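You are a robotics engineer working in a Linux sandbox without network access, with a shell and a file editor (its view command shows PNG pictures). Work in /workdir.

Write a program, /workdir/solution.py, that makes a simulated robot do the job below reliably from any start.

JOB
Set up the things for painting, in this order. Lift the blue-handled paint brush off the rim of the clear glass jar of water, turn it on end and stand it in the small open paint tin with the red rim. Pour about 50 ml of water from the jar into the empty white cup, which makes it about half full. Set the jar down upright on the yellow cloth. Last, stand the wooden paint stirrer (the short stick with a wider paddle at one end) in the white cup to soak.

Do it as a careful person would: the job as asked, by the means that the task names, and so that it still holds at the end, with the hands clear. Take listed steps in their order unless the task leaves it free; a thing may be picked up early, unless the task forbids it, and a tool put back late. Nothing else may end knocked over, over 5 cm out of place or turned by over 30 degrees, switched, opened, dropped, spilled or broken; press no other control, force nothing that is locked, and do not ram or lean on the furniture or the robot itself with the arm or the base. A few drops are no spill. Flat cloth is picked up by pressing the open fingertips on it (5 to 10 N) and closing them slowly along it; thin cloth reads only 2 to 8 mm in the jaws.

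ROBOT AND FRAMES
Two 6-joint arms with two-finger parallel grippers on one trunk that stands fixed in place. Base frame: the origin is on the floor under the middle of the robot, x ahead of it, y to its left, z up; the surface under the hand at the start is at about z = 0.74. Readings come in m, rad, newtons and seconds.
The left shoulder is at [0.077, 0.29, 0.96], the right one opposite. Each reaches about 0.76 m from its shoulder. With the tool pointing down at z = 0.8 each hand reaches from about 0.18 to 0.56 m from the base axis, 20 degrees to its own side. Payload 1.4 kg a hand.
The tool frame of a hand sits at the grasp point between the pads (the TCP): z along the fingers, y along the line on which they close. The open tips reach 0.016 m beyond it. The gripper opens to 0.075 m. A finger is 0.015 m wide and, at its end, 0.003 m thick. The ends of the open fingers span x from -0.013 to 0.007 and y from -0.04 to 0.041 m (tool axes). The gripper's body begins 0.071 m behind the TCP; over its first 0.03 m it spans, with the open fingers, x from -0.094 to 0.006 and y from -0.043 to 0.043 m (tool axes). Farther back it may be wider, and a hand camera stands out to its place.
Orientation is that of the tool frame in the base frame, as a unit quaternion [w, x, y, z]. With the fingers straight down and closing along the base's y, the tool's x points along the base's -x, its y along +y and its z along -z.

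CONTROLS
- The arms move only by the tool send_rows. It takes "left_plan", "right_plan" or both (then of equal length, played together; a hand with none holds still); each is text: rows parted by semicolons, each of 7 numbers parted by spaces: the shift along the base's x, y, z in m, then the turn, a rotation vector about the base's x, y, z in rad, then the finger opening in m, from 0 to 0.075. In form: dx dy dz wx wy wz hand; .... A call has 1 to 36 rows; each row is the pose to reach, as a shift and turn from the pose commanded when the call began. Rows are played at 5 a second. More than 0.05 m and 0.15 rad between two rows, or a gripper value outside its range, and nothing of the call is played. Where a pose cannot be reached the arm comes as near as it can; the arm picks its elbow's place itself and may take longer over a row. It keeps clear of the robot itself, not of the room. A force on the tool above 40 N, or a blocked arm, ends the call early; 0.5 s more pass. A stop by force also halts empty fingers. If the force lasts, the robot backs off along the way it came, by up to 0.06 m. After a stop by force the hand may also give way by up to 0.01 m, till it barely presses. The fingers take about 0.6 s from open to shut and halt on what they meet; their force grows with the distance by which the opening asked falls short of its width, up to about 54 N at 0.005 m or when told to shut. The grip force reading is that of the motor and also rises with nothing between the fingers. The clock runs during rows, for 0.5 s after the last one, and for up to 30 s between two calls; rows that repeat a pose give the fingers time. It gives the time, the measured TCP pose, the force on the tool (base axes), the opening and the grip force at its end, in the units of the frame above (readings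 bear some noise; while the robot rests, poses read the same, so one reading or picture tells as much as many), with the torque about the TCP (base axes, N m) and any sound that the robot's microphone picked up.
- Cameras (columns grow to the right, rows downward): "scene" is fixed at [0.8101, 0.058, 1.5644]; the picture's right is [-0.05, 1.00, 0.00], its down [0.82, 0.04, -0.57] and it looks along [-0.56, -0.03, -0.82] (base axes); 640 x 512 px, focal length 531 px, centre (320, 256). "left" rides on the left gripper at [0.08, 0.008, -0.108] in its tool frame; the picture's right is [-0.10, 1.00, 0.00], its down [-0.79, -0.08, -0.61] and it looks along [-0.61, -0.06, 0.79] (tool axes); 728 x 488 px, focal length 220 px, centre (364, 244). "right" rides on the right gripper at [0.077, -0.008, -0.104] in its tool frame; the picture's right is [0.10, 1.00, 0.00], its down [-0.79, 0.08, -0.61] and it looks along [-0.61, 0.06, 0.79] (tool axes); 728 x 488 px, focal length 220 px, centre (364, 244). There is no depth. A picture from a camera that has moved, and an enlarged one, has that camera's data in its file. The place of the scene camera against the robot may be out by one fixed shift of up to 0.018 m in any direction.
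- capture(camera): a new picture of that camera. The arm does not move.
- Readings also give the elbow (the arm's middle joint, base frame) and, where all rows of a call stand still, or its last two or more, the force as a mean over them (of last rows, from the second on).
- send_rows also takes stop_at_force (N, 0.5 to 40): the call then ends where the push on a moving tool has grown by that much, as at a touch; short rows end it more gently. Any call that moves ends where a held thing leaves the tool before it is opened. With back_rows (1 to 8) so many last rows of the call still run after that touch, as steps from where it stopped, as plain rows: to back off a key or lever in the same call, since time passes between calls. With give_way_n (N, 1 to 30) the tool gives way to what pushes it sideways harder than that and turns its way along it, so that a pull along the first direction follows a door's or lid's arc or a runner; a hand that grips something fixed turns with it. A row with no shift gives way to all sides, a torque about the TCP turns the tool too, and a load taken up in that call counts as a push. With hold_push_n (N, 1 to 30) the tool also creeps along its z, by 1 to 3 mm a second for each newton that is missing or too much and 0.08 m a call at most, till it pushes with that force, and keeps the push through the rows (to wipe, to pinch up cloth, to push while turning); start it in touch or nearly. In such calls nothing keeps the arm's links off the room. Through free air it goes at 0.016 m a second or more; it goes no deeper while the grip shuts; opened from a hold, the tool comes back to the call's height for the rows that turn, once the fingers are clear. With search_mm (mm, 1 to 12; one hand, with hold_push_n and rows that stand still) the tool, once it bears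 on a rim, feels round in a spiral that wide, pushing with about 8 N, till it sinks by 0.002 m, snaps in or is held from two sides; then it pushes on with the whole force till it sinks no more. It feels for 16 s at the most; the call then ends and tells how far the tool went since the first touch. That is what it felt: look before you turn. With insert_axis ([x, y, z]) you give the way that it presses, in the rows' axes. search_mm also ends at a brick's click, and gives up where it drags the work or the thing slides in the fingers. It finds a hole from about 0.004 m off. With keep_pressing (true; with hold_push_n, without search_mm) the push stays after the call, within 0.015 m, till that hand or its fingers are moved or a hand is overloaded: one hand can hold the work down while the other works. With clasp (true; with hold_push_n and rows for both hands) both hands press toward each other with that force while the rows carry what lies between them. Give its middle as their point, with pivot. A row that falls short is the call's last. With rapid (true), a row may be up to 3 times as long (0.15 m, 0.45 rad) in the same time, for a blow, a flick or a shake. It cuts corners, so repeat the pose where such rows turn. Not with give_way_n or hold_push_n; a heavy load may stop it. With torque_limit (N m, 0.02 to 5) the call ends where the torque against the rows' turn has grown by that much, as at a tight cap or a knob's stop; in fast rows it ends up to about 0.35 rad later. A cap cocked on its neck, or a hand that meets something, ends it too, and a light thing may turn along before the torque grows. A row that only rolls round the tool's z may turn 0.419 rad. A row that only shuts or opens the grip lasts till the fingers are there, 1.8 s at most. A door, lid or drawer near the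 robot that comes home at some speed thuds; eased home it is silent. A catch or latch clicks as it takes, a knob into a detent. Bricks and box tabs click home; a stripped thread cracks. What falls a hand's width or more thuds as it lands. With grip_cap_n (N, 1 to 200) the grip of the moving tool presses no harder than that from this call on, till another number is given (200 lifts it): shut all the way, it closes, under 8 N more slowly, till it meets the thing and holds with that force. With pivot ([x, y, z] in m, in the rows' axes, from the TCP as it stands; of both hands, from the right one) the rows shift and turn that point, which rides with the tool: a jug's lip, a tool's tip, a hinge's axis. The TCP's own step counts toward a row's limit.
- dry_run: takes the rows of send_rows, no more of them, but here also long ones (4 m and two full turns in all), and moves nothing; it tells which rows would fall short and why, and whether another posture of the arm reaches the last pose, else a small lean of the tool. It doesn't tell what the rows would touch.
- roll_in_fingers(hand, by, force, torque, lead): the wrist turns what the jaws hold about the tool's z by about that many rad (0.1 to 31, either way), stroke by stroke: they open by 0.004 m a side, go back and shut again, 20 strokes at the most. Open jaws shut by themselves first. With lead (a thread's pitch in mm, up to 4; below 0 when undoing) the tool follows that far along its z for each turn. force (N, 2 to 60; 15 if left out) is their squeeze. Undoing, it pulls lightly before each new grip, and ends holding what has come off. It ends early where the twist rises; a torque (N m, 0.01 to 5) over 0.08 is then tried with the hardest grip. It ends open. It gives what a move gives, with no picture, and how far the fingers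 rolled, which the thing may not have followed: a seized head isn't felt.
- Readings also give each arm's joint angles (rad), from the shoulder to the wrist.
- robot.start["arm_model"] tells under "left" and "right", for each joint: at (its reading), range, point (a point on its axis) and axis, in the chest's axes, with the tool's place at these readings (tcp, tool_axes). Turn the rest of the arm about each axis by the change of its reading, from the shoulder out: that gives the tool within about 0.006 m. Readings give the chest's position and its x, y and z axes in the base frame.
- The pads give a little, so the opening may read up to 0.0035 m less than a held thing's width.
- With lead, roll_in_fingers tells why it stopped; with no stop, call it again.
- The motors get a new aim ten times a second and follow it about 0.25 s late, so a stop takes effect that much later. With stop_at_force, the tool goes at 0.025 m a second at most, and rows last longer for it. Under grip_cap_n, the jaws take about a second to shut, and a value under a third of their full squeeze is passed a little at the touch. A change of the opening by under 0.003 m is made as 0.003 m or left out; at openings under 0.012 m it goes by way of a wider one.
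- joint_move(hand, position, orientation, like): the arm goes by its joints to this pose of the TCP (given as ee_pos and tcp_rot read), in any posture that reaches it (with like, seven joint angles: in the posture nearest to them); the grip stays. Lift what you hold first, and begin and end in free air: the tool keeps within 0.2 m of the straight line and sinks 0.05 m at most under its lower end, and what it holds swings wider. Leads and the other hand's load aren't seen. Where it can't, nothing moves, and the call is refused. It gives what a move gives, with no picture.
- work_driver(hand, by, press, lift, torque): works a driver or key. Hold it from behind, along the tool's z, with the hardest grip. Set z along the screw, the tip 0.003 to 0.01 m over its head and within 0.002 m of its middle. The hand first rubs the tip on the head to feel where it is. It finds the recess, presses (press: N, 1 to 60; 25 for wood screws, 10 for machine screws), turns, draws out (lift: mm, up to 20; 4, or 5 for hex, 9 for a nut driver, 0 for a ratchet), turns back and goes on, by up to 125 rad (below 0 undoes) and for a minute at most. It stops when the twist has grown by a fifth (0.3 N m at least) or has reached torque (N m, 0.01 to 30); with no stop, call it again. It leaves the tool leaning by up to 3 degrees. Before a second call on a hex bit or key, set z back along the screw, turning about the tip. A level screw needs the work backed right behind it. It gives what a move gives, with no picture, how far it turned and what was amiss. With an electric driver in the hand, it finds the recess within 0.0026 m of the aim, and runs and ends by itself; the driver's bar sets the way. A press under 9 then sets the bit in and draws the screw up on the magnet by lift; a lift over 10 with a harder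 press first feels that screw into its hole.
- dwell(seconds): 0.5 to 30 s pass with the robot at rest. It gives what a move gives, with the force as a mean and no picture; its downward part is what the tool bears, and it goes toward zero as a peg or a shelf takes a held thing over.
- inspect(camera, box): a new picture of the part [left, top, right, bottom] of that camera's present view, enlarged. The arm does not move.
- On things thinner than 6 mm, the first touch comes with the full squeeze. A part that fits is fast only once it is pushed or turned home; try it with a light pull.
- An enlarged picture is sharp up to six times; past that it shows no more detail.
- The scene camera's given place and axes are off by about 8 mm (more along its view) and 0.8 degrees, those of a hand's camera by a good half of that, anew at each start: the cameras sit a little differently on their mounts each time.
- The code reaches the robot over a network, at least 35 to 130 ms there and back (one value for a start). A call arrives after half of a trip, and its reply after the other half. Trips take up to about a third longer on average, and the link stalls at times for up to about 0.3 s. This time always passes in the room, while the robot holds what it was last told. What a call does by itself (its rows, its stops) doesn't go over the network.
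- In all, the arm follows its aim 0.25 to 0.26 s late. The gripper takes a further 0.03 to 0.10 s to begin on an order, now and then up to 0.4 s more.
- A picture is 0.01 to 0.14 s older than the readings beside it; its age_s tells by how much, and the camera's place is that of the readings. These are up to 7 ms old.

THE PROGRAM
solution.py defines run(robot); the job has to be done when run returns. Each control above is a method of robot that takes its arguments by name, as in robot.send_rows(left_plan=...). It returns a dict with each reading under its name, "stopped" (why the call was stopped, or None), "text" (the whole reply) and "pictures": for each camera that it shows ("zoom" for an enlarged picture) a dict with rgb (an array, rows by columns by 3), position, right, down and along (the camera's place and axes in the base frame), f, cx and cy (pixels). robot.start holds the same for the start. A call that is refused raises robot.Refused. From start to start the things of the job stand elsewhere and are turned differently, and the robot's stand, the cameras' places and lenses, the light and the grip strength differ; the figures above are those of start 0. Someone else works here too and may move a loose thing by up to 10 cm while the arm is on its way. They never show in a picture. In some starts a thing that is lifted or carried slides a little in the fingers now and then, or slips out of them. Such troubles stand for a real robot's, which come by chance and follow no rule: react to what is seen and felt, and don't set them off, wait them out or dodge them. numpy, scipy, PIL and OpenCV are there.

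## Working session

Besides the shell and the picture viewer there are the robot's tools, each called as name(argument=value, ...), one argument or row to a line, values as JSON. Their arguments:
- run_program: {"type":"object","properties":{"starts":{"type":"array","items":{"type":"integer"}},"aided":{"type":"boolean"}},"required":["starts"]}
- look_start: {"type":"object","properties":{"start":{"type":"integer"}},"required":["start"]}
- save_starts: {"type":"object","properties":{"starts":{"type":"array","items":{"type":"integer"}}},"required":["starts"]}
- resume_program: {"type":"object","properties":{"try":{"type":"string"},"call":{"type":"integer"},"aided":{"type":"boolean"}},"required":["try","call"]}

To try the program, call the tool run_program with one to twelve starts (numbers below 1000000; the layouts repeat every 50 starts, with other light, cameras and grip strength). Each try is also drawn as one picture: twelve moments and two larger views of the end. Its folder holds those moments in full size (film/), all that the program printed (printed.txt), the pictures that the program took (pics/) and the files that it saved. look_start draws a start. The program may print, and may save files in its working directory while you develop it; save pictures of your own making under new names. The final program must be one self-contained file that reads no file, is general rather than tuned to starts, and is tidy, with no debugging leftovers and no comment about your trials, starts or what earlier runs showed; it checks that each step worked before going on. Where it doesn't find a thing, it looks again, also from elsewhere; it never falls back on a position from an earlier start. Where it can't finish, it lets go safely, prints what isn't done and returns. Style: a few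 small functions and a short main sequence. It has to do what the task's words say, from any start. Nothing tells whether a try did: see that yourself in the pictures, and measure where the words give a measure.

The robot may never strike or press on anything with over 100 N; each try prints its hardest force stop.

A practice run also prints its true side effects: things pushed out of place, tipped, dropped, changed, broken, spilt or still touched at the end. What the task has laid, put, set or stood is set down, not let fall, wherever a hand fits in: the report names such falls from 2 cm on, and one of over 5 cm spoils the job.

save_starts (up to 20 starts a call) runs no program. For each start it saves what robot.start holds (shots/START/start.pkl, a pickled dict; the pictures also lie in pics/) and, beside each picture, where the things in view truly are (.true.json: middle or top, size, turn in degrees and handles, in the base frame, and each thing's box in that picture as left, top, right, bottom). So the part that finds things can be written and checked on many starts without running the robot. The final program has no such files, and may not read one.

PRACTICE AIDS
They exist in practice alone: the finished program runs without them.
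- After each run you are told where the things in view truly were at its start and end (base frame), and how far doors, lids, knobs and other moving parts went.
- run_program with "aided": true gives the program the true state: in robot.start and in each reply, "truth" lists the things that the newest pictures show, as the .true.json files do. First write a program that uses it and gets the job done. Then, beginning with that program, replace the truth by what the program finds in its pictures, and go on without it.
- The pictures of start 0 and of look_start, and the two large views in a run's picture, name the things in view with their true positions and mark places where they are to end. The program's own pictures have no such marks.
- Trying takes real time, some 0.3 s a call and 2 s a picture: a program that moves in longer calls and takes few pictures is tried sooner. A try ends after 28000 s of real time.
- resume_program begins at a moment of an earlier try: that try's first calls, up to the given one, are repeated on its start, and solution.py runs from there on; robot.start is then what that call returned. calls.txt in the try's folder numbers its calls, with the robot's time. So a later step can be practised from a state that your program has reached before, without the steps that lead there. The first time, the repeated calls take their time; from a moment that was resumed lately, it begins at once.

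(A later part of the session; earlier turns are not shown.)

```bash
sed -n 420,850p /workdir/solution.py
```

```text
        window = known[i:i + 2 * (half + reach), j:j + 2 * (half + reach)]
        fit = cv2.matchTemplate(window, detail[patch], cv2.TM_CCORR_NORMED)
        _, best, _, (b, a) = cv2.minMaxLoc(fit)
        if best > 0.4 and 0 < min(a, b) and max(a, b) < 2 * reach:
            shift = a - reach + peak_offset(*fit[a - 1:a + 2, b]), b - reach + peak_offset(*fit[a, b - 1:b + 2]), 0
            middle = np.average(PLAN[patch].reshape(-1, 3), 0, shared.ravel())
            pairs.append((middle, middle + CELL * np.array(shift)))
    return np.reshape(pairs, (-1, 2, 3))


def agreeing(pairs, within):
    """Those pairs that one mapping of the plane explains, if there are enough of them."""
    if len(pairs) >= 12:
        _, good = cv2.findHomography(1e3 * pairs[:, 0, :2], 1e3 * pairs[:, 1, :2], cv2.RANSAC, 1e3 * within)
        if good is not None and good.sum() >= max(12, 0.3 * len(pairs)):
            return pairs[good.ravel() > 0]
    return pairs[:0]


# ---------------------------------------------------------------- calibration

ARM_DOUBT = np.r_[0.02, 0.02, 0.02, 0.05, 0.04, 0.04,           # joint zeros
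                  0.008, 0.005, 0.004, 0.006, 0.014, 0.002,     # base pose
                  0.005, 0.005, 0.007, 0.008, 0.008, 0.008]     # camera pose
SCENE_DOUBT = np.r_[[0.015] * 3, [0.014] * 3]


class Rig:
    """Both arms and the three cameras, brought into one frame."""

    def __init__(self, robot):
        self.robot = robot
        self.arms = [Arm(robot, 'left'), Arm(robot, 'right')]
        self.pictures = dict(robot.start['pictures'])
        self.casts = {name: colour_cast(View(picture, stated_pose(picture)))
                      for name, picture in self.pictures.items()}
        self.scene_errors = np.zeros(6)
        self.bench_view = None
        self.sightings = []

    def other(self, arm):
        return self.arms[1 - self.arms.index(arm)]

    def camera_pose(self, arm=None):
        if arm:
            return arm.pose() @ arm.mount()
        return stated_pose(self.pictures['scene']) @ nudge(self.scene_errors)

    def faces(self, arm, point):
        """Whether a point lies in the field of a hand's camera; the scene camera always counts."""
        x, y, z = apply(inv(self.camera_pose(arm)), [point])[0]
        return not arm or (abs(x) < 1.6 * z and abs(y) < 1.1 * z)

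    def look(self, arm=None, at=None, size=0.1):
        """A picture from a hand's or the scene camera, enlarged round a point if one is given."""
        name, pose = arm.name if arm else 'scene', self.camera_pose(arm)
        if at is None:
            picture = self.robot.capture(camera=name)['pictures'][name]
        else:
            whole = View(self.pictures[name], pose)
            full = np.array(whole.rgb.shape[1::-1])
            pixels = whole.lens[0, 0] * size / max((at - whole.eye) @ pose[:3, 2], 0.05)
            box = full * np.clip(pixels / full[1], 1 / 6, 0.95)
            corner = np.clip(whole.project(at) - box / 2, 0, full - box)
            picture = self.robot.inspect(camera=name, box=[int(v) for v in (*corner, *(corner + box))])['pictures']['zoom']
        return View(picture, pose, self.casts[name])

    def sight(self, arm):
        """Keeps a picture of the bench from where the hand is now."""
        view = self.look(arm)
        for centres, radii in bodies(arm, with_camera=False)[:2]:
            view.hide(centres, radii + 0.003)
        self.sightings.append({'arm': arm, 'joints': arm.bent(), 'view': view})

    def adopt(self, errors):
        self.arms[0].errors, self.arms[1].errors, self.scene_errors = np.split(errors, [18, 36])
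        self.bench_view.pose = self.camera_pose()
        for arm in self.arms:
            own = [sighting for sighting in self.sightings if sighting['arm'] is arm]
            joints = np.array([sighting['joints'] for sighting in own]) + arm.errors[:6]
            for sighting, pose in zip(own, chain(arm.base(), joints)[-1] @ arm.mount()):
                sighting['view'].pose = pose

    def refit(self, reach, within, only=None):
        """Matches the sightings to the scene picture and fits all errors to the matches."""
        reference = grain(self.bench_view)
        for sighting in only or self.sightings:
            pairs = agreeing(match_grain(sighting['view'], reference, reach), within)
            sighting['pixels'] = sighting['view'].project(pairs[:, 0]), self.bench_view.project(pairs[:, 1])
        doubt = np.r_[ARM_DOUBT, ARM_DOUBT, SCENE_DOUBT]

        def misfit(errors):
            self.adopt(errors)
            pixels = np.concatenate([(s['view'].project(self.bench_view.ground(s['pixels'][1])) - s['pixels'][0]).ravel()
                                     for s in self.sightings])
            return np.r_[pixels / (1 + pixels ** 2) ** 0.25 / 2, errors / doubt]

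        start = np.r_[self.arms[0].errors, self.arms[1].errors, self.scene_errors]
        fit = least_squares(misfit, start, x_scale=doubt, max_nfev=25, ftol=1e-4)
        self.adopt(fit.x)
        return np.median(abs(fit.fun[:-len(doubt)])) * 2

    def matched(self, arm):
        return sum(len(s['pixels'][0]) >= 25 for s in self.sightings if s['arm'] is arm)


PARK = np.array([-0.1, -0.5, 1.85, 1.3, 0, 0])
SURVEY = np.array([[0.03, -0.06, 2.23, 0.72, -0.81, 0.5], [0.16, 0.16, 1.83, 1.28, 0.19, 1.9],
                   [0.54, 0.78, 0.89, 1.28, -0.41, 1.01], [0.61, 0.69, 1.22, 1.33, 0.71, -0.4],
                   [1.35, 0.43, 1.73, 1.28, 0.76, -1.26], [0.81, 0.23, 2.03, 0.84, 0.6, -1.54],
                   [1.2, 0.0, 2.44, -0.43, 0.17, -1.8], [0.68, -0.72, 2.46, 0.79, -0.22, -1.87]])


def calibrate(rig):
    """Shows the bench to each hand's camera from several postures and fits the rig to it."""
    for arm in rig.arms:
        arm.follow([PARK * arm.mirror()])
    rig.bench_view = rig.look()
    for arm in rig.arms:
        for joints in [*SURVEY, PARK]:
            arm.follow([joints * arm.mirror()])
            rig.sight(arm)
    for reach, within in ((45, 0.006), (16, 0.004), (5, 0.002)):
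        misfit = rig.refit(reach, within)
    if misfit > 1 or min(rig.matched(arm) for arm in rig.arms) < 4:
        raise Trouble('the cameras could not be calibrated on the bench')


# ---------------------------------------------------------------- outlines
#
# A thing's pose has its origin at the foot (for a stick: the working end) and its z along the
# thing. Its outline is a list of edges: points, directions and tone. The points are given along
# the thing's axis, across the line of sight, and toward the camera. The directions lead out of
# the tone; for a 'line', which may be light or dark, they run along it.

def arc(radius, height, middle, half, tone, outward=1):
    """Part of a circle about the axis; angles are degrees from the side that faces the camera."""
    angle = rad(np.linspace(middle - half, middle + half, half // 6))
    out = np.c_[0 * angle, np.sin(angle), np.cos(angle)]
    normals = outward * (out - np.cos(angle)[:, None] * X) * [0.7, 1, 0.7]
    return radius * out + height * X, np.cross(X, out) if tone == 'line' else normals, tone


def flanks(foot, head, count, tone, vague=1):
    """Both sides between two (radius, height) pairs; vague ones are felt for in longer steps."""
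    radius, height = np.linspace(foot, head, count).T
    sign = np.repeat([1, -1], count)
    points = np.c_[np.tile(height, 2), np.tile(radius, 2) * sign, 0 * sign]
    return points, np.outer(vague * sign, X if tone == 'line' else Y), tone


def end(height, half, outward, tone):
    across = np.linspace(-half, half, 5)
    return np.outer(across, Y) + height * X, np.tile(outward * X, (5, 1)), tone


class Shape:
    """A vessel, or a stick if the colour of its handle is given."""

    def __init__(self, name, radius, length, detail, enough, edges, sure=None, colour=None, mass=0.0, slope=0.0):
        self.name, self.radius, self.length, self.edges, self.colour = name, radius, length, edges, colour
        self.detail, self.enough = detail, enough       # size of its finest feature; score that counts as found
        self.sure = sure or enough                      # the same at a new place, where it may be a lookalike
        self.slope = slope                              # by which a stick lies toward its thinner end
        self.mass, self.least_width = mass, 0.003 if colour else 1.7 * radius
        angle, height = grid(rad(np.arange(0, 360, 120 if colour else 45)), np.linspace(0, length, 9 if colour else 4))
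        self.skin = np.c_[radius * np.cos(angle), radius * np.sin(angle), height]

    def middle(self, pose):
        return pose[..., :3, 3] + pose[..., :3, 2] * self.length / 2

    def distance(self, pose, points):
        local = apply(inv(pose), points)
        out = np.hypot(local[..., 0], local[..., 1]) - self.radius
        over = abs(local[..., 2] - self.length / 2) - self.length / 2
        return np.hypot(np.maximum(out, 0), np.maximum(over, 0)) + np.minimum(np.maximum(out, over), 0)


CUP = Shape('cup', 0.027, 0.060, detail=0.002, enough=0.6, sure=0.68, edges=[
    arc(0.027, 0.060, 180, 90, 'bright'), arc(0.0195, 0.0, 0, 65, 'white'),
    flanks((0.0205, 0.008), (0.0265, 0.055), 7, 'white')])
TIN = Shape('tin', 0.028, 0.045, detail=0.0015, enough=0.55, edges=[
    arc(0.028, 0.045, 180, 120, 'red'), arc(0.0253, 0.045, 0, 80, 'red', -1), arc(0.0253, 0.045, 0, 60, 'white'),
    arc(0.0255, 0.040, 180, 60, 'red', -1), arc(0.0267, 0.004, 0, 50, 'red')])
JAR = Shape('jar', 0.032, 0.085, detail=0.0018, enough=0.45, mass=0.3, edges=[
    arc(0.0274, 0.085, 0, 175, 'line'), arc(0.0305, 0.003, 0, 80, 'line'), flanks((0.0315, 0.008), (0.0318, 0.068), 9, 'line'),
    arc(0.0295, 0.003, 0, 60, 'water'), flanks((0.0295, 0.006), (0.0295, 0.03), 4, 'water')])
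BRUSH = Shape('brush', 0.008, 0.158, detail=0.0025, enough=0.55, colour='blue', slope=rad(0.8), edges=[
    flanks((0.006, 0.054), (0.0045, 0.154), 12, 'blue'), end(0.050, 0.003, -1, 'blue'), end(0.158, 0.002, 1, 'blue'),
    flanks((0.007, 0.008), (0.007, 0.042), 4, 'pale', vague=3), end(0.0, 0.003, -1, 'pale')])
STIRRER = Shape('stirrer', 0.005, 0.122, detail=0.002, enough=0.58, sure=0.65, colour='wood', edges=[
    flanks((0.004, 0.030), (0.004, 0.118), 11, 'wood'), flanks((0.007, 0.003), (0.007, 0.021), 4, 'wood'),
    end(0.0, 0.003, -1, 'wood'), end(0.122, 0.002, 1, 'wood')])
HANDLE = {stick: Shape(stick.name, stick.radius, stick.length, stick.detail, enough, [
    flanks((0.0045, stick.length - 0.05), (0.0042, stick.length - 0.004), 9, stick.colour),
    end(stick.length, 0.002, 1, stick.colour)]) for stick, enough in ((BRUSH, 0.75), (STIRRER, 0.45))}


def fits(view, edges, poses, step):
    """For each pose, how well the picture shows the edges (-1 to 1), and what part of them it could show."""
    pixels = step * view.lens[0, 0] / max(np.median(view.depth(poses[:, :3, 3])), 0.08)
    images = {tone: blur(view.tones[tone], max(0.55 * pixels, 0.5)) for _, _, tone in edges}
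    total = np.zeros((2, len(poses)))
    for part in (slice(first, first + 3000) for first in range(0, len(poses), 3000)):
        feet, axes = poses[part, :3, 3], poses[part, :3, 2]
        across = unit(np.cross(view.eye - feet, axes))
        bases = np.stack([axes, across, np.cross(axes, across)], 1)
        for points, directions, tone in edges:
            inside, outside = (view.project(feet[:, None] + (points + sign * step * directions) @ bases) for sign in (-1, 1))
            if tone == 'line':
                dx, dy = np.moveaxis(unit(outside - inside), 2, 0)
                rise = 2.5 * (pick(images[tone], (inside + outside) / 2) * np.dstack([dx ** 2 - dy ** 2, 2 * dx * dy])).sum(2)
            else:
                rise = 1.3 * (pick(images[tone], inside) - pick(images[tone], outside))
            seen = pick(view.open, inside) * pick(view.open, outside)
            total[:, part] += (np.tanh(rise) * seen).sum(1), seen.sum(1)
    return total / sum(len(points) for points, _, _ in edges)


def best_of(views, edges, poses, step):
    """The order of the poses, from the one that fits all views best."""
    return np.argsort(-sum(view.weight * fits(view, edges, poses, step)[0] for view in views))


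def scatter(count, spread):
    return np.random.default_rng(0).uniform(-1, 1, (count, 6)) * spread


def refine(views, shape, pose, about, spread):
    """Shifts and turns a pose, in the frame about and by up to spread, till it fits the views best."""
    for count, size, step, keep in ((9000, 1, 1.2, 1), (2000, 0.3, 0.8, 5), (1000, 0.1, 0.6, 20)):
        moves = size * scatter(count, spread)
        best = best_of(views, shape.edges, about @ nudge(moves) @ inv(about) @ pose, step * shape.detail)
        move = nudge(moves[best[:keep]].mean(0))
        pose, about = about @ move @ inv(about) @ pose, about @ move
    return pose


def certainty(views, shape, pose):
    """How well the views, each allowed to be a little out, show the thing; and how much of it they could."""
    poses = nudge(scatter(400, [0.003] * 3 + [0] * 3)) @ pose
    results = [fits(view, shape.edges, poses, 0.7 * shape.detail) for view in views]
    totals, seen = np.transpose([result[:, result[0].argmax()] for result in results])
    weights = [view.weight for view in views]
    return totals @ weights / (seen @ weights + 1e-6) * min(seen.sum() / 0.6, 1), seen.sum()


def propped(views, shape, pose):
    """Fits a stick anew, at any slope, within the plane in which the view that shows it best sees it."""
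    eye = max(views, key=lambda view: certainty([view], shape, pose)[0]).eye
    middle = shape.middle(pose)
    pose = refine(views, shape, pose, pointing(middle, pose[:3, 2], eye - middle), [0.05, 0.002, 0.045, 0.03, 0.6, 0])
    pose = refine(views, shape, pose, pose @ slide(z=shape.length / 2), [0.006, 0.006, 0.01, 0.08, 0.08, 0])
    return pointing(pose[:3, 3], pose[:3, 2], Z)


def lying(shape, middles, headings):
    """Poses of a stick that lies on something level, with x pointing up."""
    return frame(middles) @ (spin(2, headings) @ spin(1, -np.pi / 2 - shape.slope) @ slide(z=-shape.length / 2))


def settled(shape, pose):
    """A stick that is seen nearly level is taken to lie level."""
    x, y, z = pose[:3, 2]
    return lying(shape, shape.middle(pose), np.arctan2(-y, -x)) if abs(z) < 0.14 else pose


def candidates(views, shape, heights, area):
    """Poses in an area of the plan, with a stick's middle or a vessel's foot at these heights."""
    if not shape.colour:
        return frame(PLAN[area & (np.indices(area.shape).sum(0) % 2 == 0)])
    middles = []
    for height in heights:
        places, thin, seen = PLAN + height * Z, 0, 0.5
        for view in views:
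            coloured = view.sample(np.minimum(view.tones[shape.colour], 1.5) * view.open, places)
            thin += view.weight ** 0.5 * cv2.morphologyEx(coloured, cv2.MORPH_TOPHAT, np.ones((15, 15)))
            seen += view.weight ** 0.5 * view.sample(view.open, places)
        thin = (thin / seen * area)[::2, ::2]
        middles += list(places[::2, ::2][thin >= max(0.15, np.sort(thin, None)[-1500])])
    return lying(shape, np.reshape(middles, (-1, 1, 3)), rad(np.arange(0, 360, 3))).reshape(-1, 4, 4)


def likeliest(views, shape, poses, count):
    """Those of the poses, well apart, at which the views look most like the thing."""
    if not len(poses):
        return poses
    totals, seen = sum(view.weight * fits(view, shape.edges, poses, 1.2 * shape.detail) for view in views)
    order, middles, chosen = np.argsort(-totals / (seen + 0.7)), shape.middle(poses), []
    while len(order) and len(chosen) < count:
        chosen.append(order[0])
        order = order[np.linalg.norm(middles - middles[order[0]], axis=1)[order] > 0.035]
    return poses[chosen]


# ---------------------------------------------------------------- the things on the bench

HEADINGS = rad(np.arange(0, 360, 15))
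LOOKOUTS = SURVEY[[1, 3, 5]]
IN_REACH = (abs(PLAN[..., 0] - 0.46) < 0.32) & (abs(PLAN[..., 1]) < 0.48)


class Bench:
    """Where the things are, as last seen."""

    def __init__(self, rig):
        self.rig = rig
        self.places = {}
        self.cloth = None
        self.blocked = []       # tool poses on the way to which a hand has met something
        self.rightings = 0      # how often the brush has been found tipped over in the tin
        self.readings, self.poured = [], 0      # of the water in the jar; millilitres in the cup
        self.clutter = np.ones(PLAN.shape[:2], np.float32)      # distance to the nearest other object

    def all_places(self):
        held = [(arm.held[0], arm.held_pose()) for arm in self.rig.arms if arm.held]
        return list(self.places.items()) + held

    def views(self, shape=None, point=None, size=None):
        """Pictures round a point from all cameras that face it, with what may hide the shape marked."""
        views = []
        for eye in [None] + self.rig.arms:
            if point is None or self.rig.faces(eye, point):
                view = self.rig.look(eye, point, size)
                far = 9 if point is None else np.linalg.norm(point - view.eye)
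                for centres, radii in [body for arm in self.rig.arms for body in bodies(arm, arm is not eye)]:
                    if np.linalg.norm(centres - view.eye, axis=1).min() < far:
                        view.hide(centres, radii + 0.001)
                for other, pose in self.all_places():
                    if other is not shape and np.linalg.norm(other.middle(pose) - view.eye) < far - 0.01:
                        view.hide(apply(pose, other.skin), 0.001)
                view.weight = np.clip(0.25 / far, 0.5, 1) ** 2 if eye else 1
                views.append(view)
        return views

    def close_views(self, shape, pose):
        return self.views(shape, shape.middle(pose), 0.07 + 0.85 * shape.length)

    def close_look(self, shape, pose):
        """The best fit of a resting thing near a pose, with its certainty and how much of it was in view."""
        views, middle = self.close_views(shape, pose), pose @ slide(z=shape.length / 2)

        def rated(fit):
            score, seen = certainty(views, shape, fit)
            return fit, score * (apply(fit, shape.skin)[:, 2].min() > BENCH - 0.01), seen

        def witnesses(fit):
            return sum(certainty([view], shape, fit)[0] > 0.4 for view in views)

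        if not shape.colour:
            return rated(refine(views, shape, pose, middle, [0.03, 0.03, 0, 0, 0, 0]))
        same, flipped = (rated(refine(views, shape, middle @ spin(0, turn) @ inv(middle) @ pose, middle,
                                      [0, 0.012, 0.05, 0.1, 0, 0])) for turn in (0, np.pi))
        best = flipped if flipped[1] * min(flipped[2] / (same[2] + 1e-6), 1) > same[1] + 0.05 else same
        if 0.2 < best[1] < 0.75:
            slanted = [rated(propped(views, shape, fit[0])) for fit in (same, flipped)]
            better = [fit for fit in slanted if fit[1] > best[1] + 0.12 and witnesses(fit[0]) > 1]
            best = max(better, key=lambda fit: fit[1] * fit[2], default=best)
        return settled(shape, best[0]), *best[1:]

    def search(self, shape, around):
        """Looks for a thing round a point, or everywhere, then closely at the likeliest places; tells whether it is found."""
        area = IN_REACH if around is None else np.linalg.norm((PLAN - around)[..., :2], axis=-1) < 0.14
        if not shape.colour:
            area = area & (self.distance(PLAN, [shape, BRUSH, STIRRER]) > 0.015)
        views = self.views(shape, around, 0.36)
        heights = (JAR.length + 0.006, 0.03, 0.006) if shape is BRUSH else (0.004,)
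        poses = likeliest(views, shape, candidates(views, shape, heights, area), 4)
        pose, score, _ = max((self.close_look(shape, pose) for pose in poses), key=lambda fit: fit[1], default=(None, 0, 0))
        if score >= shape.sure:
            self.places[shape] = pose
        return score >= shape.sure

    def still_there(self, shape):
        """Whether a thing is seen about where it was, and how much of that place is in view."""
        pose, score, seen = self.close_look(shape, self.places[shape])
        if score >= shape.enough:
            self.places[shape] = pose
        return score >= shape.enough, seen

    def outlooks(self, point=None):
        """Stops as the hands are, then with a full hand out of the way to a point, then with free hands at other posts."""
        yield
        for arm in self.rig.arms:
            if arm.held and point is not None:
                uncover(self, arm, point)
                yield
        for joints in [PARK, *LOOKOUTS]:
            for arm in self.rig.arms:
                if not arm.held and go_to_post(self, arm, joints):
                    yield
                    park(self, arm)

    def find(self, shape):
        """Finds a thing that stands or lies on the bench, wherever it has got to."""
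        known = shape in self.places
        point = shape.middle(self.places[shape]) if known else None
        for _ in self.outlooks(point):
            if (known and (self.still_there(shape)[0] or self.search(shape, point))) or self.search(shape, None):
                return self.places[shape]
        raise Trouble(f'the {shape.name} is not to be seen')

    def confirm(self, shape):
        """The place of a thing, looked at once more just before the hand gets there."""
        last = self.places[shape]
        found, seen = self.still_there(shape)
        found = found or (not shape.colour and self.search(shape, shape.middle(last)))
        shift, turn = np.linalg.norm(gap(last, self.places[shape]), axis=1)
        if shift > 0.015 or turn > rad(12) or (not found and seen > 0.4):
            raise Retry(f'the {shape.name} is not where it was')
        return self.places[shape]

    def find_cloth(self):
        """Notes places on the cloth, and how far each is from the cloth's edge."""
        yellow = np.zeros(PLAN.shape[:2], bool)
        for _ in self.outlooks(self.cloth and self.cloth[0].mean(0)):
            for view in self.views():
                yellow |= (view.sample(blur(view.tones['yellow'], 1), PLAN) > 1) & view.overlooks(PLAN, 2.5)
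            inset = CELL * cv2.distanceTransform(np.pad(yellow, 1).astype(np.uint8), cv2.DIST_L2, 5)[1:-1, 1:-1]
            if inset.max() > 0.06:
                good = inset[::10, ::10] > 0.048
                self.cloth = PLAN[::10, ::10][good], inset[::10, ::10][good]
                return
        raise Trouble('the cloth is not to be seen')

    def from_cloth(self, points):
        spots, insets = self.cloth
        return (np.linalg.norm((points[..., None, :] - spots)[..., :2], axis=-1) - insets).min(-1)

    def on_cloth(self, place):
        """Whether what can be seen of the bench all round a place for the jar is yellow."""
```

```bash
sed -n 850,1270p /workdir/solution.py
```

```text
        """Whether what can be seen of the bench all round a place for the jar is yellow."""
        ring = apply(frame(place[:3, 3]) @ spin(2, HEADINGS), [1.25 * JAR.radius * X])
        views = self.views(None, place[:3, 3], 0.16)
        yellow = np.any([view.sample(blur(view.tones['yellow'], 1), ring) > 0.7 for view in views], 0)
        seen = np.any([view.sample(cv2.erode(view.open, np.ones((15, 15))), ring) > 0.9 for view in views], 0)
        return (seen & ~yellow).sum() <= 0.15 * seen.sum()

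    def map_clutter(self):
        """Notes where most views show something other than bare bench, cloth or the things of the job."""
        level, (votes, voters) = PLAN + 0.022 * Z, np.zeros((2, *PLAN.shape[:2]))
        views = [self.rig.look()] + [sighting.pop('view') for sighting in self.rig.sightings]
        while views:
            view = views.pop()
            for shape, pose in self.places.items():
                view.hide(apply(pose, shape.skin), 0.003)
            seen = (view.sample(view.open, level) > 0.99) & view.overlooks(level)
            voters += seen
            votes += seen & (view.sample(np.maximum(bare_bench(view), view.tones['yellow'] > 1), level) > 0.99)
        free = (votes >= 0.28 * voters) | (PLAN[..., 0] < 0.27)
        for shape, pose in self.places.items():
            free |= shape.distance(pose, level) < 0.012
        free = cv2.morphologyEx(free.astype(np.uint8), cv2.MORPH_CLOSE, np.ones((11, 11)))
        self.clutter = CELL * cv2.distanceTransform(free, cv2.DIST_L2, 5)

    def distance(self, points, spare):
        """From points to the nearest thing; other objects are taken to be as high as the tin."""
        i, j = np.moveaxis(np.clip(cell_of(points), 0, np.array(self.clutter.shape) - 1).astype(int), -1, 0)
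        nearest = np.hypot(self.clutter[i, j], np.maximum(points[..., 2] - BENCH - TIN.length, 0))
        for shape, pose in self.places.items():
            if shape not in spare:
                nearest = np.minimum(nearest, shape.distance(pose, points))
        return nearest


# ---------------------------------------------------------------- planning
#
# Parts of the robot are balls (x, y, z, radius) in the frames of the tool and the links.

FINGER = np.array([(0.006, 0.015, 0.0015), (-0.012, 0.015, 0.0015), (0.005, 0.0, 0.003), (-0.02, 0.0, 0.003),
                   (0.002, -0.02, 0.006), (-0.034, -0.018, 0.006), (-0.002, -0.045, 0.01), (-0.05, -0.036, 0.008),
                   (-0.068, -0.047, 0.009), (-0.085, -0.057, 0.011)])     # x, z and half the thickness
PALM = np.array([(x, y, -0.08, 0.02) for x in (-0.078, -0.044, -0.01) for y in (-0.04, 0, 0.04)]
                + [(-0.044, 0, -0.115, 0.035), (-0.044, 0, -0.16, 0.04),
                   (0.087, 0, -0.118, 0.019), (0.05, 0, -0.125, 0.012), (0.02, 0, -0.13, 0.012)])
WRIST = np.array([(0, 0, 0, 0.045), (-0.06, 0, 0.074, 0.038)])
FOREARM = np.array([(0, 0, 0, 0.05), (-0.06, 0, 0.06, 0.04), (-0.06, 0, 0.12, 0.04), (-0.06, 0, 0.18, 0.04)])
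UPPER_ARM = np.array([(0, 0, 0, 0.055), (0, 0, 0.08, 0.04), (0, 0, 0.16, 0.04)])
TRUNK = np.array([(0.06, y, 0.89, 0.05) for y in (-0.3, 0.3)] + [(0, 0, z, 0.045) for z in np.arange(0.9, 1.4, 0.07)])
SIDEWAYS = 0.52     # tall things may stand farther out than this
AMPLE = 0.025       # a clearance that leaves nothing to be wished


def hand_balls(opening):
    x, z, half = FINGER.T
    return np.vstack([np.c_[x, side * (opening / 2 + half), z, half] for side in (-1, 1)] + [PALM])


def placed(*parts):
    """Centres and radii of balls, given as pairs of poses and the balls that ride on them."""
    return (np.concatenate([apply(pose, balls[:, :3]) for pose, balls in parts], -2),
            np.concatenate([balls[:, 3] for _, balls in parts]))


def bodies(arm, with_camera):
    """The arm as it stands, as groups of balls whose outlines cover it."""
    links, hand = arm.links(arm.joints), hand_balls(arm.width)
    groups = [(links[-1], balls) for balls in np.split(hand, [10, 20, 29, 31])[:4 + with_camera]]
    groups += [(links[3], WRIST), (links[2], FOREARM), (links[1], UPPER_ARM)]
    return [placed(group) for group in groups]


def apart(centres, radii, others, other_radii):
    """The least gap between two sets of balls."""
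    squares = (centres ** 2).sum(-1)[..., None] + (others ** 2).sum(-1)[..., None, :] \
        - 2 * centres @ np.swapaxes(others, -1, -2)
    return (np.sqrt(np.maximum(squares, 0)) - radii[:, None] - other_radii).min((-1, -2))


def from_beam(points):
    """From points to the beam that carries the arms."""
    return np.hypot(np.maximum(points[..., 0] - 0.16, 0), np.maximum(abs(points[..., 2] - 0.83) - 0.03, 0))


def room(bench, arm, joints, opening, held=None, spare=()):
    """The clearance of an arm, and of what it holds, from everything but the spared things."""
    links, stated, other = arm.links(joints), chain(arm.stated_base, joints), bench.rig.other(arm)
    parts = [(links[-1], hand_balls(opening)), (links[3], WRIST)]
    if held:
        parts.append((links[-1] @ held[1], np.c_[held[0].skin, np.full(len(held[0].skin), 0.002)]))
    centres, radii = placed(*parts)
    may_touch = np.where(radii < 0.007, AMPLE - 0.003, 0)
    nearest = np.min([bench.distance(centres, spare), centres[..., 2] - BENCH + may_touch, from_beam(centres),
                      np.maximum(SIDEWAYS - abs(centres[..., 1]), centres[..., 2] - 1.06)], 0) - radii
    read, read_radii = placed((stated[-1], hand_balls(opening)), (stated[3], WRIST))
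    allowed = 2 * (from_beam(read) - read_radii - 0.01)      # the robot's own guard goes by its readings
    idle = other.links(other.joints)
    robot = placed((idle[-1], hand_balls(other.opening)[[0, 9, 10, 19, 24, 29, 30, 31]]), (idle[3], WRIST),
                   (idle[2], FOREARM), (idle[1], UPPER_ARM), (np.eye(4), TRUNK))
    return np.min([nearest.min(-1), allowed.min(-1), apart(centres, radii, *robot) - 0.01,
                   apart(centres, radii, *placed((links[1], UPPER_ARM)))], 0)


def merit(bench, arm, tools, opening, held=None, spare=()):
    """The clearance at tool poses, counted up to what is ample and less near the joints' limits."""
    joints = arm.solve(tools)
    value = AMPLE * np.minimum(leeway(joints) / rad(18), 1)
    for tool in bench.blocked:
        value[np.linalg.norm(apply(tools - tool, PALM[:, :3]), axis=-1).max(-1) < 0.035] = -1
    reached = np.argwhere(value > 0)
    for first in range(0, len(reached), 2000):
        part = tuple(reached[first:first + 2000].T)
        own = held and (held[0], np.broadcast_to(held[1], tools.shape)[part])
        value[part] = np.minimum(value[part], room(bench, arm, joints[part], opening, own, spare))
    return value


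def directness(arm, start, ends):
    """A small gain for those tool poses to which the straight way from a start stays within reach."""
    middles = raised(between(start, ends, 7)[..., 1:-1, :, :], 0.06)
    return 0.012 * (leeway(arm.solve(middles)).min(-1) > 0)


def levelled(tools, grip):
    """The tool poses, turned just so that the thing in this grip is upright."""
    turn = Rotation.from_rotvec(np.arcsin(np.cross((tools @ grip)[:, :3, 2], Z))).as_matrix()
    return frame(tools[:, :3, 3], turn @ tools[:, :3, :3])


def ways(arm, goal, level):
    """Paths of joints to a pose, over the top at several heights; if level, the held thing stays upright."""
    start, home = arm.pose(), PARK * arm.mirror()
    climb = goal[2, 3] - start[2, 3]
    inward = unit((arm.base() - goal)[:3, 3] * (X + Y))
    for lift, (out, short), even in itertools.product((0, 0.03, 0.06, 0.1, 0.15), ((0, 0), (0.05, 0), (0, 0.035)), (0, 1)):
        up = slide(out, 0, lift + even * max(climb, 0)) @ start
        over = frame(short * inward) @ raised(goal, lift + even * max(-climb, 0))
        rise, sink = arm.solve(between(start, up, 8)), arm.solve(between(over, goal, 8))
        yield np.vstack([rise, arm.solve(between(up, over, 30)), sink])
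        across = np.linspace(rise[-1], sink[0], 30)
        if not level:
            yield np.vstack([rise, across, sink])
            yield np.vstack([rise, np.linspace(rise[-1], home, 20), np.linspace(home, sink[0], 20), sink])
        elif np.isfinite(across).all():
            yield np.vstack([rise, arm.solve(levelled(arm.links(across)[-1], arm.held[1])), sink])


def route(bench, arm, goal):
    """A short path of joints to a pose that keeps clear of everything, if there is one."""
    best, least = None, np.inf
    for path in ways(arm, goal, level=bool(arm.held) and arm.held[0] is JAR):
        if (leeway(path) > min(0, leeway(arm.joints) - 0.01)).all():
            clear = room(bench, arm, path, arm.opening, arm.held)
            steps = abs(np.diff(path, axis=0)).max(1)
            cost = steps @ (1 + (np.maximum(0.045 - clear[1:], 0) / 0.007) ** 2)
            if cost < least and clear.min() > min(0.006, clear[0], clear[-1]) - 0.002:
                best, least = path, cost
    return best


def travel(bench, arm, goal, speed=1.0):
    path = route(bench, arm, goal)
    if path is None:
        raise Awkward(f'the {arm.name} arm finds no clear way')
    arm.follow(path, speed)


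def uncover(bench, arm, point):
    """Takes a hand, without tilting it, out of the scene camera's line of sight to a point."""
    dx, dy, dz, turn = grid(span(0.15, 0.05), span(0.2, 0.04), [0, 0.05], rad(span(60, 30)))
    here, eye = arm.pose(), bench.rig.camera_pose()[:3, 3]
    tools = slide(dx, dy, dz) @ frame(here[:3, 3]) @ spin(2, turn) @ frame(turn=here[:3, :3])
    links = arm.links(np.nan_to_num(arm.solve(tools)))
    centres, radii = placed((links[-1], hand_balls(OPEN)), (links[-1], np.array([(0, 0, 0, 0.05)])),
                            (links[3], WRIST), (links[2], FOREARM))
    aside = (np.linalg.norm(np.cross(centres - eye, unit(point - eye)), axis=-1) - radii).min(1)
    value = np.minimum(aside, 0.045) - 0.05 * np.sqrt(dx ** 2 + dy ** 2 + dz ** 2 + (0.1 * turn) ** 2)
    clear = merit(bench, arm, tools, arm.width, arm.held) > 0.008
    for tool in tools[clear][np.argsort(-value[clear])][:5]:
        path = route(bench, arm, tool)
        if path is not None:
            return arm.follow(path, 0.6)


def go_to_post(bench, arm, joints):
    """Takes a free hand to a posture, if it is not there and can get there; tells whether it moved."""
    if abs(arm.joints - joints * arm.mirror()).max() < 0.05:
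        return False
    path = route(bench, arm, arm.links(joints * arm.mirror())[-1])
    if path is not None:
        arm.follow(path)
    return path is not None


def park(bench, arm):
    go_to_post(bench, arm, PARK)
# ---------------------------------------------------------------- picking up and putting down

RECOGNISED = 0.33       # the score from which a held thing counts as seen


def opening_for(shape):
    return 0.034 if shape.colour else OPEN


def approach(grasp):
    """The poses through which a hand goes to a grasp and lifts off from it."""
    return np.stack([backed(grasp, 0.08), backed(grasp, 0.04), grasp, raised(grasp, 0.04)], -3)


def take_hold(bench, arm, shape, grasp, confirm=Bench.confirm):
    """Goes to a thing, looks at it again from close by and grips it."""
    planned = bench.places[shape]
    grasp = inv(planned) @ grasp
    park(bench, bench.rig.other(arm))
    arm.opening = opening_for(shape)
    travel(bench, arm, backed(planned @ grasp, 0.08))
    for distance, tolerance in ((0.046, 0.02), (0, 0.008)):
        tool = confirm(bench, shape) @ grasp
        on_bench = tool[2, 3] < BENCH + 0.02
        if arm.reach(raised(backed(tool, distance), 0.003 * on_bench), 0.4) > tolerance:
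            bench.blocked.append(tool)
            let_go(arm, opening_for(shape))
            raise Retry(f'something is in the way to the {shape.name}')
    if on_bench:
        arm.grip(0.02)
        arm.touch_down(0.012)
        arm.line(raised(arm.pose(), 0.002), 0.2)
    arm.grip(0)
    if not shape.least_width < arm.width < 2 * shape.radius + 0.005:
        let_go(arm, opening_for(shape))
        raise Retry(f'the fingers missed the {shape.name}')
    arm.held = shape, inv(arm.pose()) @ bench.places.pop(shape)


def pick_up(bench, arm, shape, grasp):
    take_hold(bench, arm, shape, grasp)
    arm.line(raised(arm.pose(), 0.04), 0.3)


def holder(bench, shape):
    return next((arm for arm in bench.rig.arms if arm.held and arm.held[0] is shape), None)


def check_grip(bench, arm, turning=True):
    """Looks whether the held thing has slid or turned in the fingers, notes how it sits, and tells how sure that is."""
    (shape, grip), tool = arm.held, arm.pose()
    views, options = bench.close_views(shape, tool @ grip), []
    turns = [(0.012, 0.35, 0.22), (0.024, 0.9, 0.25)] if shape.colour else [(0.012, 0.35, 0.07)]
    for shift, turn, doubt in [(0.002, 0, 0), (0.022, 0, 0.05)] + (turns if turning else []):
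        pose = refine(views, shape, tool @ grip, tool, [shift, 0.001, shift, 0, turn, 0])
        options.append((certainty(views, shape, pose)[0], doubt, pose))
    score, _, pose = max(options, key=lambda option: option[0] - option[1])
    if score >= RECOGNISED:
        arm.held = shape, inv(tool) @ pose
    return score


def tool_for(arm, pose):
    """Where the tool must be to bring the held thing to a pose."""
    return pose @ inv(arm.held[1])


def release(bench, arm, floor, drift=(0, 0, 0)):
    """Lowers the held thing till a floor at about this height bears it, and lets go."""
    shape = arm.held[0]
    if not arm.touch_down(0.05, drift):
        raise Retry(f'there is nothing under the {shape.name}')
    if shape is BRUSH and arm.held_pose()[2, 3] > floor + 0.003:
        arm.touch_down(0.02, drift)
    bench.places[shape] = raised(arm.held_pose(), floor - arm.held_pose()[2, 3])
    let_go(arm, opening_for(shape))


def let_go(arm, opening):
    """Opens the fingers and draws them back."""
    if arm.held:
        arm.grip(min(arm.width + 0.008, opening))
    arm.held = None
    arm.grip(opening)
    arm.line(backed(arm.pose(), 0.07), 0.4)


def hover(bench, arm, rest):
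    travel(bench, arm, tool_for(arm, raised(rest, 0.04)), 0.6)
    check_grip(bench, arm)


def set_down(bench, arm, rest):
    """Puts the held thing down from where it hovers."""
    arm.reach(tool_for(arm, raised(rest, 0.008)), 0.3)
    release(bench, arm, rest[2, 3])


def best_rest(bench, arm, held, start, spots, against):
    """The merit and pose of the best of these spots for a thing so held, coming from the tool pose start."""
    shape, grip = held
    which, heading = grid(np.argsort(against)[:40], HEADINGS)
    rests = lying(shape, spots[which] + 0.006 * Z, heading) if shape.colour else frame(spots[which]) @ spin(2, heading)
    tools = raised(rests, 0.012 * bool(shape.colour)) @ inv(grip)
    values = np.minimum(merit(bench, arm, approach(tools), opening_for(shape), spare=[shape]).min(1),
                        bench.distance(apply(rests, shape.skin), [shape]).min(1))
    ranks = values + (values > 0) * (directness(arm, start, tools) - against[which] * (values > 0.009))
    return values[ranks.argmax()], rests[ranks.argmax()]


def put_aside(bench, arm):
    """Puts the held thing down on a free part of the bench near the hand."""
    spots = PLAN[::25, ::25][IN_REACH[::25, ::25] & (PLAN[::25, ::25, 0] > 0.3)]
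    spots = spots[np.minimum(bench.distance(spots, []), bench.from_cloth(spots)) > 0.06]
    against = 0.03 * np.linalg.norm((spots - arm.pose()[:3, 3])[:, :2], axis=1)
    value, rest = best_rest(bench, arm, arm.held, arm.pose(), spots, against)
    if value <= 0:
        raise Trouble(f'there is no room to put the {arm.held[0].name} down')
    hover(bench, arm, rest)
    set_down(bench, arm, rest)


# ---------------------------------------------------------------- standing a stick in a vessel

# The top-heavy brush may tip out of the low tin as it leans over, so it is stood upright on its end: brought up to
# the wall and eased off it again. The stirrer leans across the cup. For each: the lean, how far off centre it
# passes the rim, and how it drifts outward as it sinks to the floor.
STANCE = {TIN: (0, 0.022, -0.16), CUP: (rad(24), 0.017, 0.15)}
VESSEL_FLOOR = 0.003
TIPPED = rad(42)        # the lean of a brush that has tipped over against the tin's rim


def stick_grasps(stick, place, backs, slants, rolls=(-20, -10, 0, 10, 20)):
    """Grasps this far from the handle's end, slanting toward the foot, and what counts against each."""
    back, slant, roll, flip = grid(backs, rad(slants), rad(rolls), [0, np.pi])
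    tools = (place @ slide(z=stick.length - back) @ spin(2, roll) @ spin(1, -np.pi / 2 - slant)
             @ spin(2, flip) @ slide(0.003, 0, -0.004))
    sunk = np.maximum(BENCH + 0.001 - apply(tools, hand_balls(0.008)[[0, 1, 10, 11], :3])[..., 2].min(-1), 0)
    against = np.where(sunk > 0, 0.008 * abs(slant) + 0.06 * roll ** 2, 0.004 * abs(slant - rad(30)) + 0.01 * abs(roll))
    return raised(tools, sunk), against + 0.1 * abs(back - 0.034)


def rated_grasps(bench, stick, place, backs, slants):
    """Merit, cost, arm and tool pose of each grasp of a stick that is in reach, best first."""
    tools, against = stick_grasps(stick, place, backs, slants)
    options = []
    for arm in bench.rig.arms:
        values = merit(bench, arm, approach(tools), opening_for(stick), spare=[stick]).min(1)
        options += [(value, cost, arm, tool) for value, cost, tool in zip(values, against, tools) if value > 0]
    return sorted(options, key=lambda option: option[1] - option[0])


def stances(vessel, place, heading, twist):
    """A stick over a vessel, at its rim, down in it, leaning a little above the floor, and on the floor."""
    last, off, _ = STANCE[vessel]
    lean = np.array([min(last, rad(15))] * 3 + [last] * 2)
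    foot = np.array([vessel.length + 0.02, vessel.length, 0.018, 0.014, VESSEL_FLOOR])
    across = (foot - 0.5 * vessel.length) * np.tan(lean)
    across[3:] = off - (vessel.length - VESSEL_FLOOR) * np.tan(last)
    heading, twist = np.asarray(heading)[..., None], np.asarray(twist)[..., None]
    return frame(place[:3, 3]) @ spin(2, heading) @ slide(across, 0, foot) @ spin(1, lean) @ spin(2, twist)


def best_stance(bench, arm, stick, grip, vessel):
    """The merit and poses of the best way to stand a stick so gripped in the vessel."""
    heading, twist = grid(HEADINGS, [0, np.pi])
    poses = stances(vessel, bench.places[vessel], heading, twist)
    tools = poses @ inv(grip)
    tools = np.concatenate([tools, backed(tools[:, -1:], 0.07)], 1)
    value = merit(bench, arm, tools, opening_for(stick), spare=[stick]).min(1)
    if JAR in bench.places:
        tips = apply(poses[:, -1], [stick.length * Z])[:, 0]
        away = sum(np.linalg.norm((tips - place)[:, :2], axis=1) * weight
                   for place, weight in ((bench.places[JAR][:3, 3], 1), (arm.base()[:3, 3], 0.5)))
        value -= 0.05 * (away.max() - away) * (value > 0.008)
    return value.max(), poses[value.argmax()]


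def best_stick_grasp(bench, stick, vessel):
    """The merit, arm and grasp with which a stick is best picked up and stood in the vessel."""
    place, best = bench.places[stick], (-1, 0, None, None)
    for value, cost, arm, tool in rated_grasps(bench, stick, place, [0.014, 0.024, 0.034, 0.046], [-10, 0, 10, 20, 30, 40]):
        if value - cost > best[0]:
            value = min(value, best_stance(bench, arm, stick, inv(tool) @ place, vessel)[0] + 0.003)
            best = max(best, (value - cost, value, arm, tool), key=lambda option: option[0])
    return best[1:]


def handiness(bench, stick, vessel, rests):
    """How well a stick could be picked up from each of these level poses and stood in the vessel."""
    grasps = inv(rests[0]) @ stick_grasps(stick, rests[0], [0.034], [10, 30], [0])[0]
    return np.max([np.minimum(merit(bench, arm, approach(rests @ grasp), opening_for(stick), spare=[stick]).min(1),
                              best_stance(bench, arm, stick, inv(grasp), vessel)[0])
                   for arm in bench.rig.arms for grasp in grasps], 0)


def best_shift(bench, stick, vessel):
    """An arm, a grasp and a handier resting place for a stick that cannot be taken as it lies."""
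    place = bench.places[stick]
    middle = stick.middle(place)
    dx, dy, turn = grid(span(0.16, 0.04), span(0.2, 0.04), rad(span(90, 30)))
    middles = np.c_[dx + middle[0], dy + middle[1], np.full(len(dx), BENCH + 0.005)]
    rests = lying(stick, middles, turn + np.arctan2(-place[1, 2], -place[0, 2]))
    skins = apply(rests, stick.skin)
    free = np.min([bench.distance(skins, [stick]), bench.from_cloth(skins), skins[..., 0] - 0.22], (0, 2)) > 0.03
    handy = np.where(free, handiness(bench, stick, vessel, rests), -1)
    rests, ways_off, handy = rests[handy > 0], np.hypot(dx, dy)[handy > 0], handy[handy > 0]
    best = (0, None, None, None)
    for value, cost, arm, tool in rated_grasps(bench, stick, place, np.arange(0.01, stick.length, 0.02), span(30, 15))[:12]:
        values = np.minimum(handy, merit(bench, arm, approach(rests @ inv(place) @ tool), opening_for(stick), spare=[stick]).min(1))
        values = np.minimum(values, value + 0.005) - 0.02 * ways_off
        if len(values) and values.max() > best[0]:
            best = values.max(), arm, tool, rests[values.argmax()]
    if not best[1]:
        raise Trouble(f'no hand can get at the {stick.name}')
    return best[1:]


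def shift(bench, stick, vessel):
    """Lays a stick down where it can be taken by its handle."""
    arm, grasp, rest = best_shift(bench, stick, vessel)
    pick_up(bench, arm, stick, grasp)
    hover(bench, arm, rest)
    set_down(bench, arm, rest)
```

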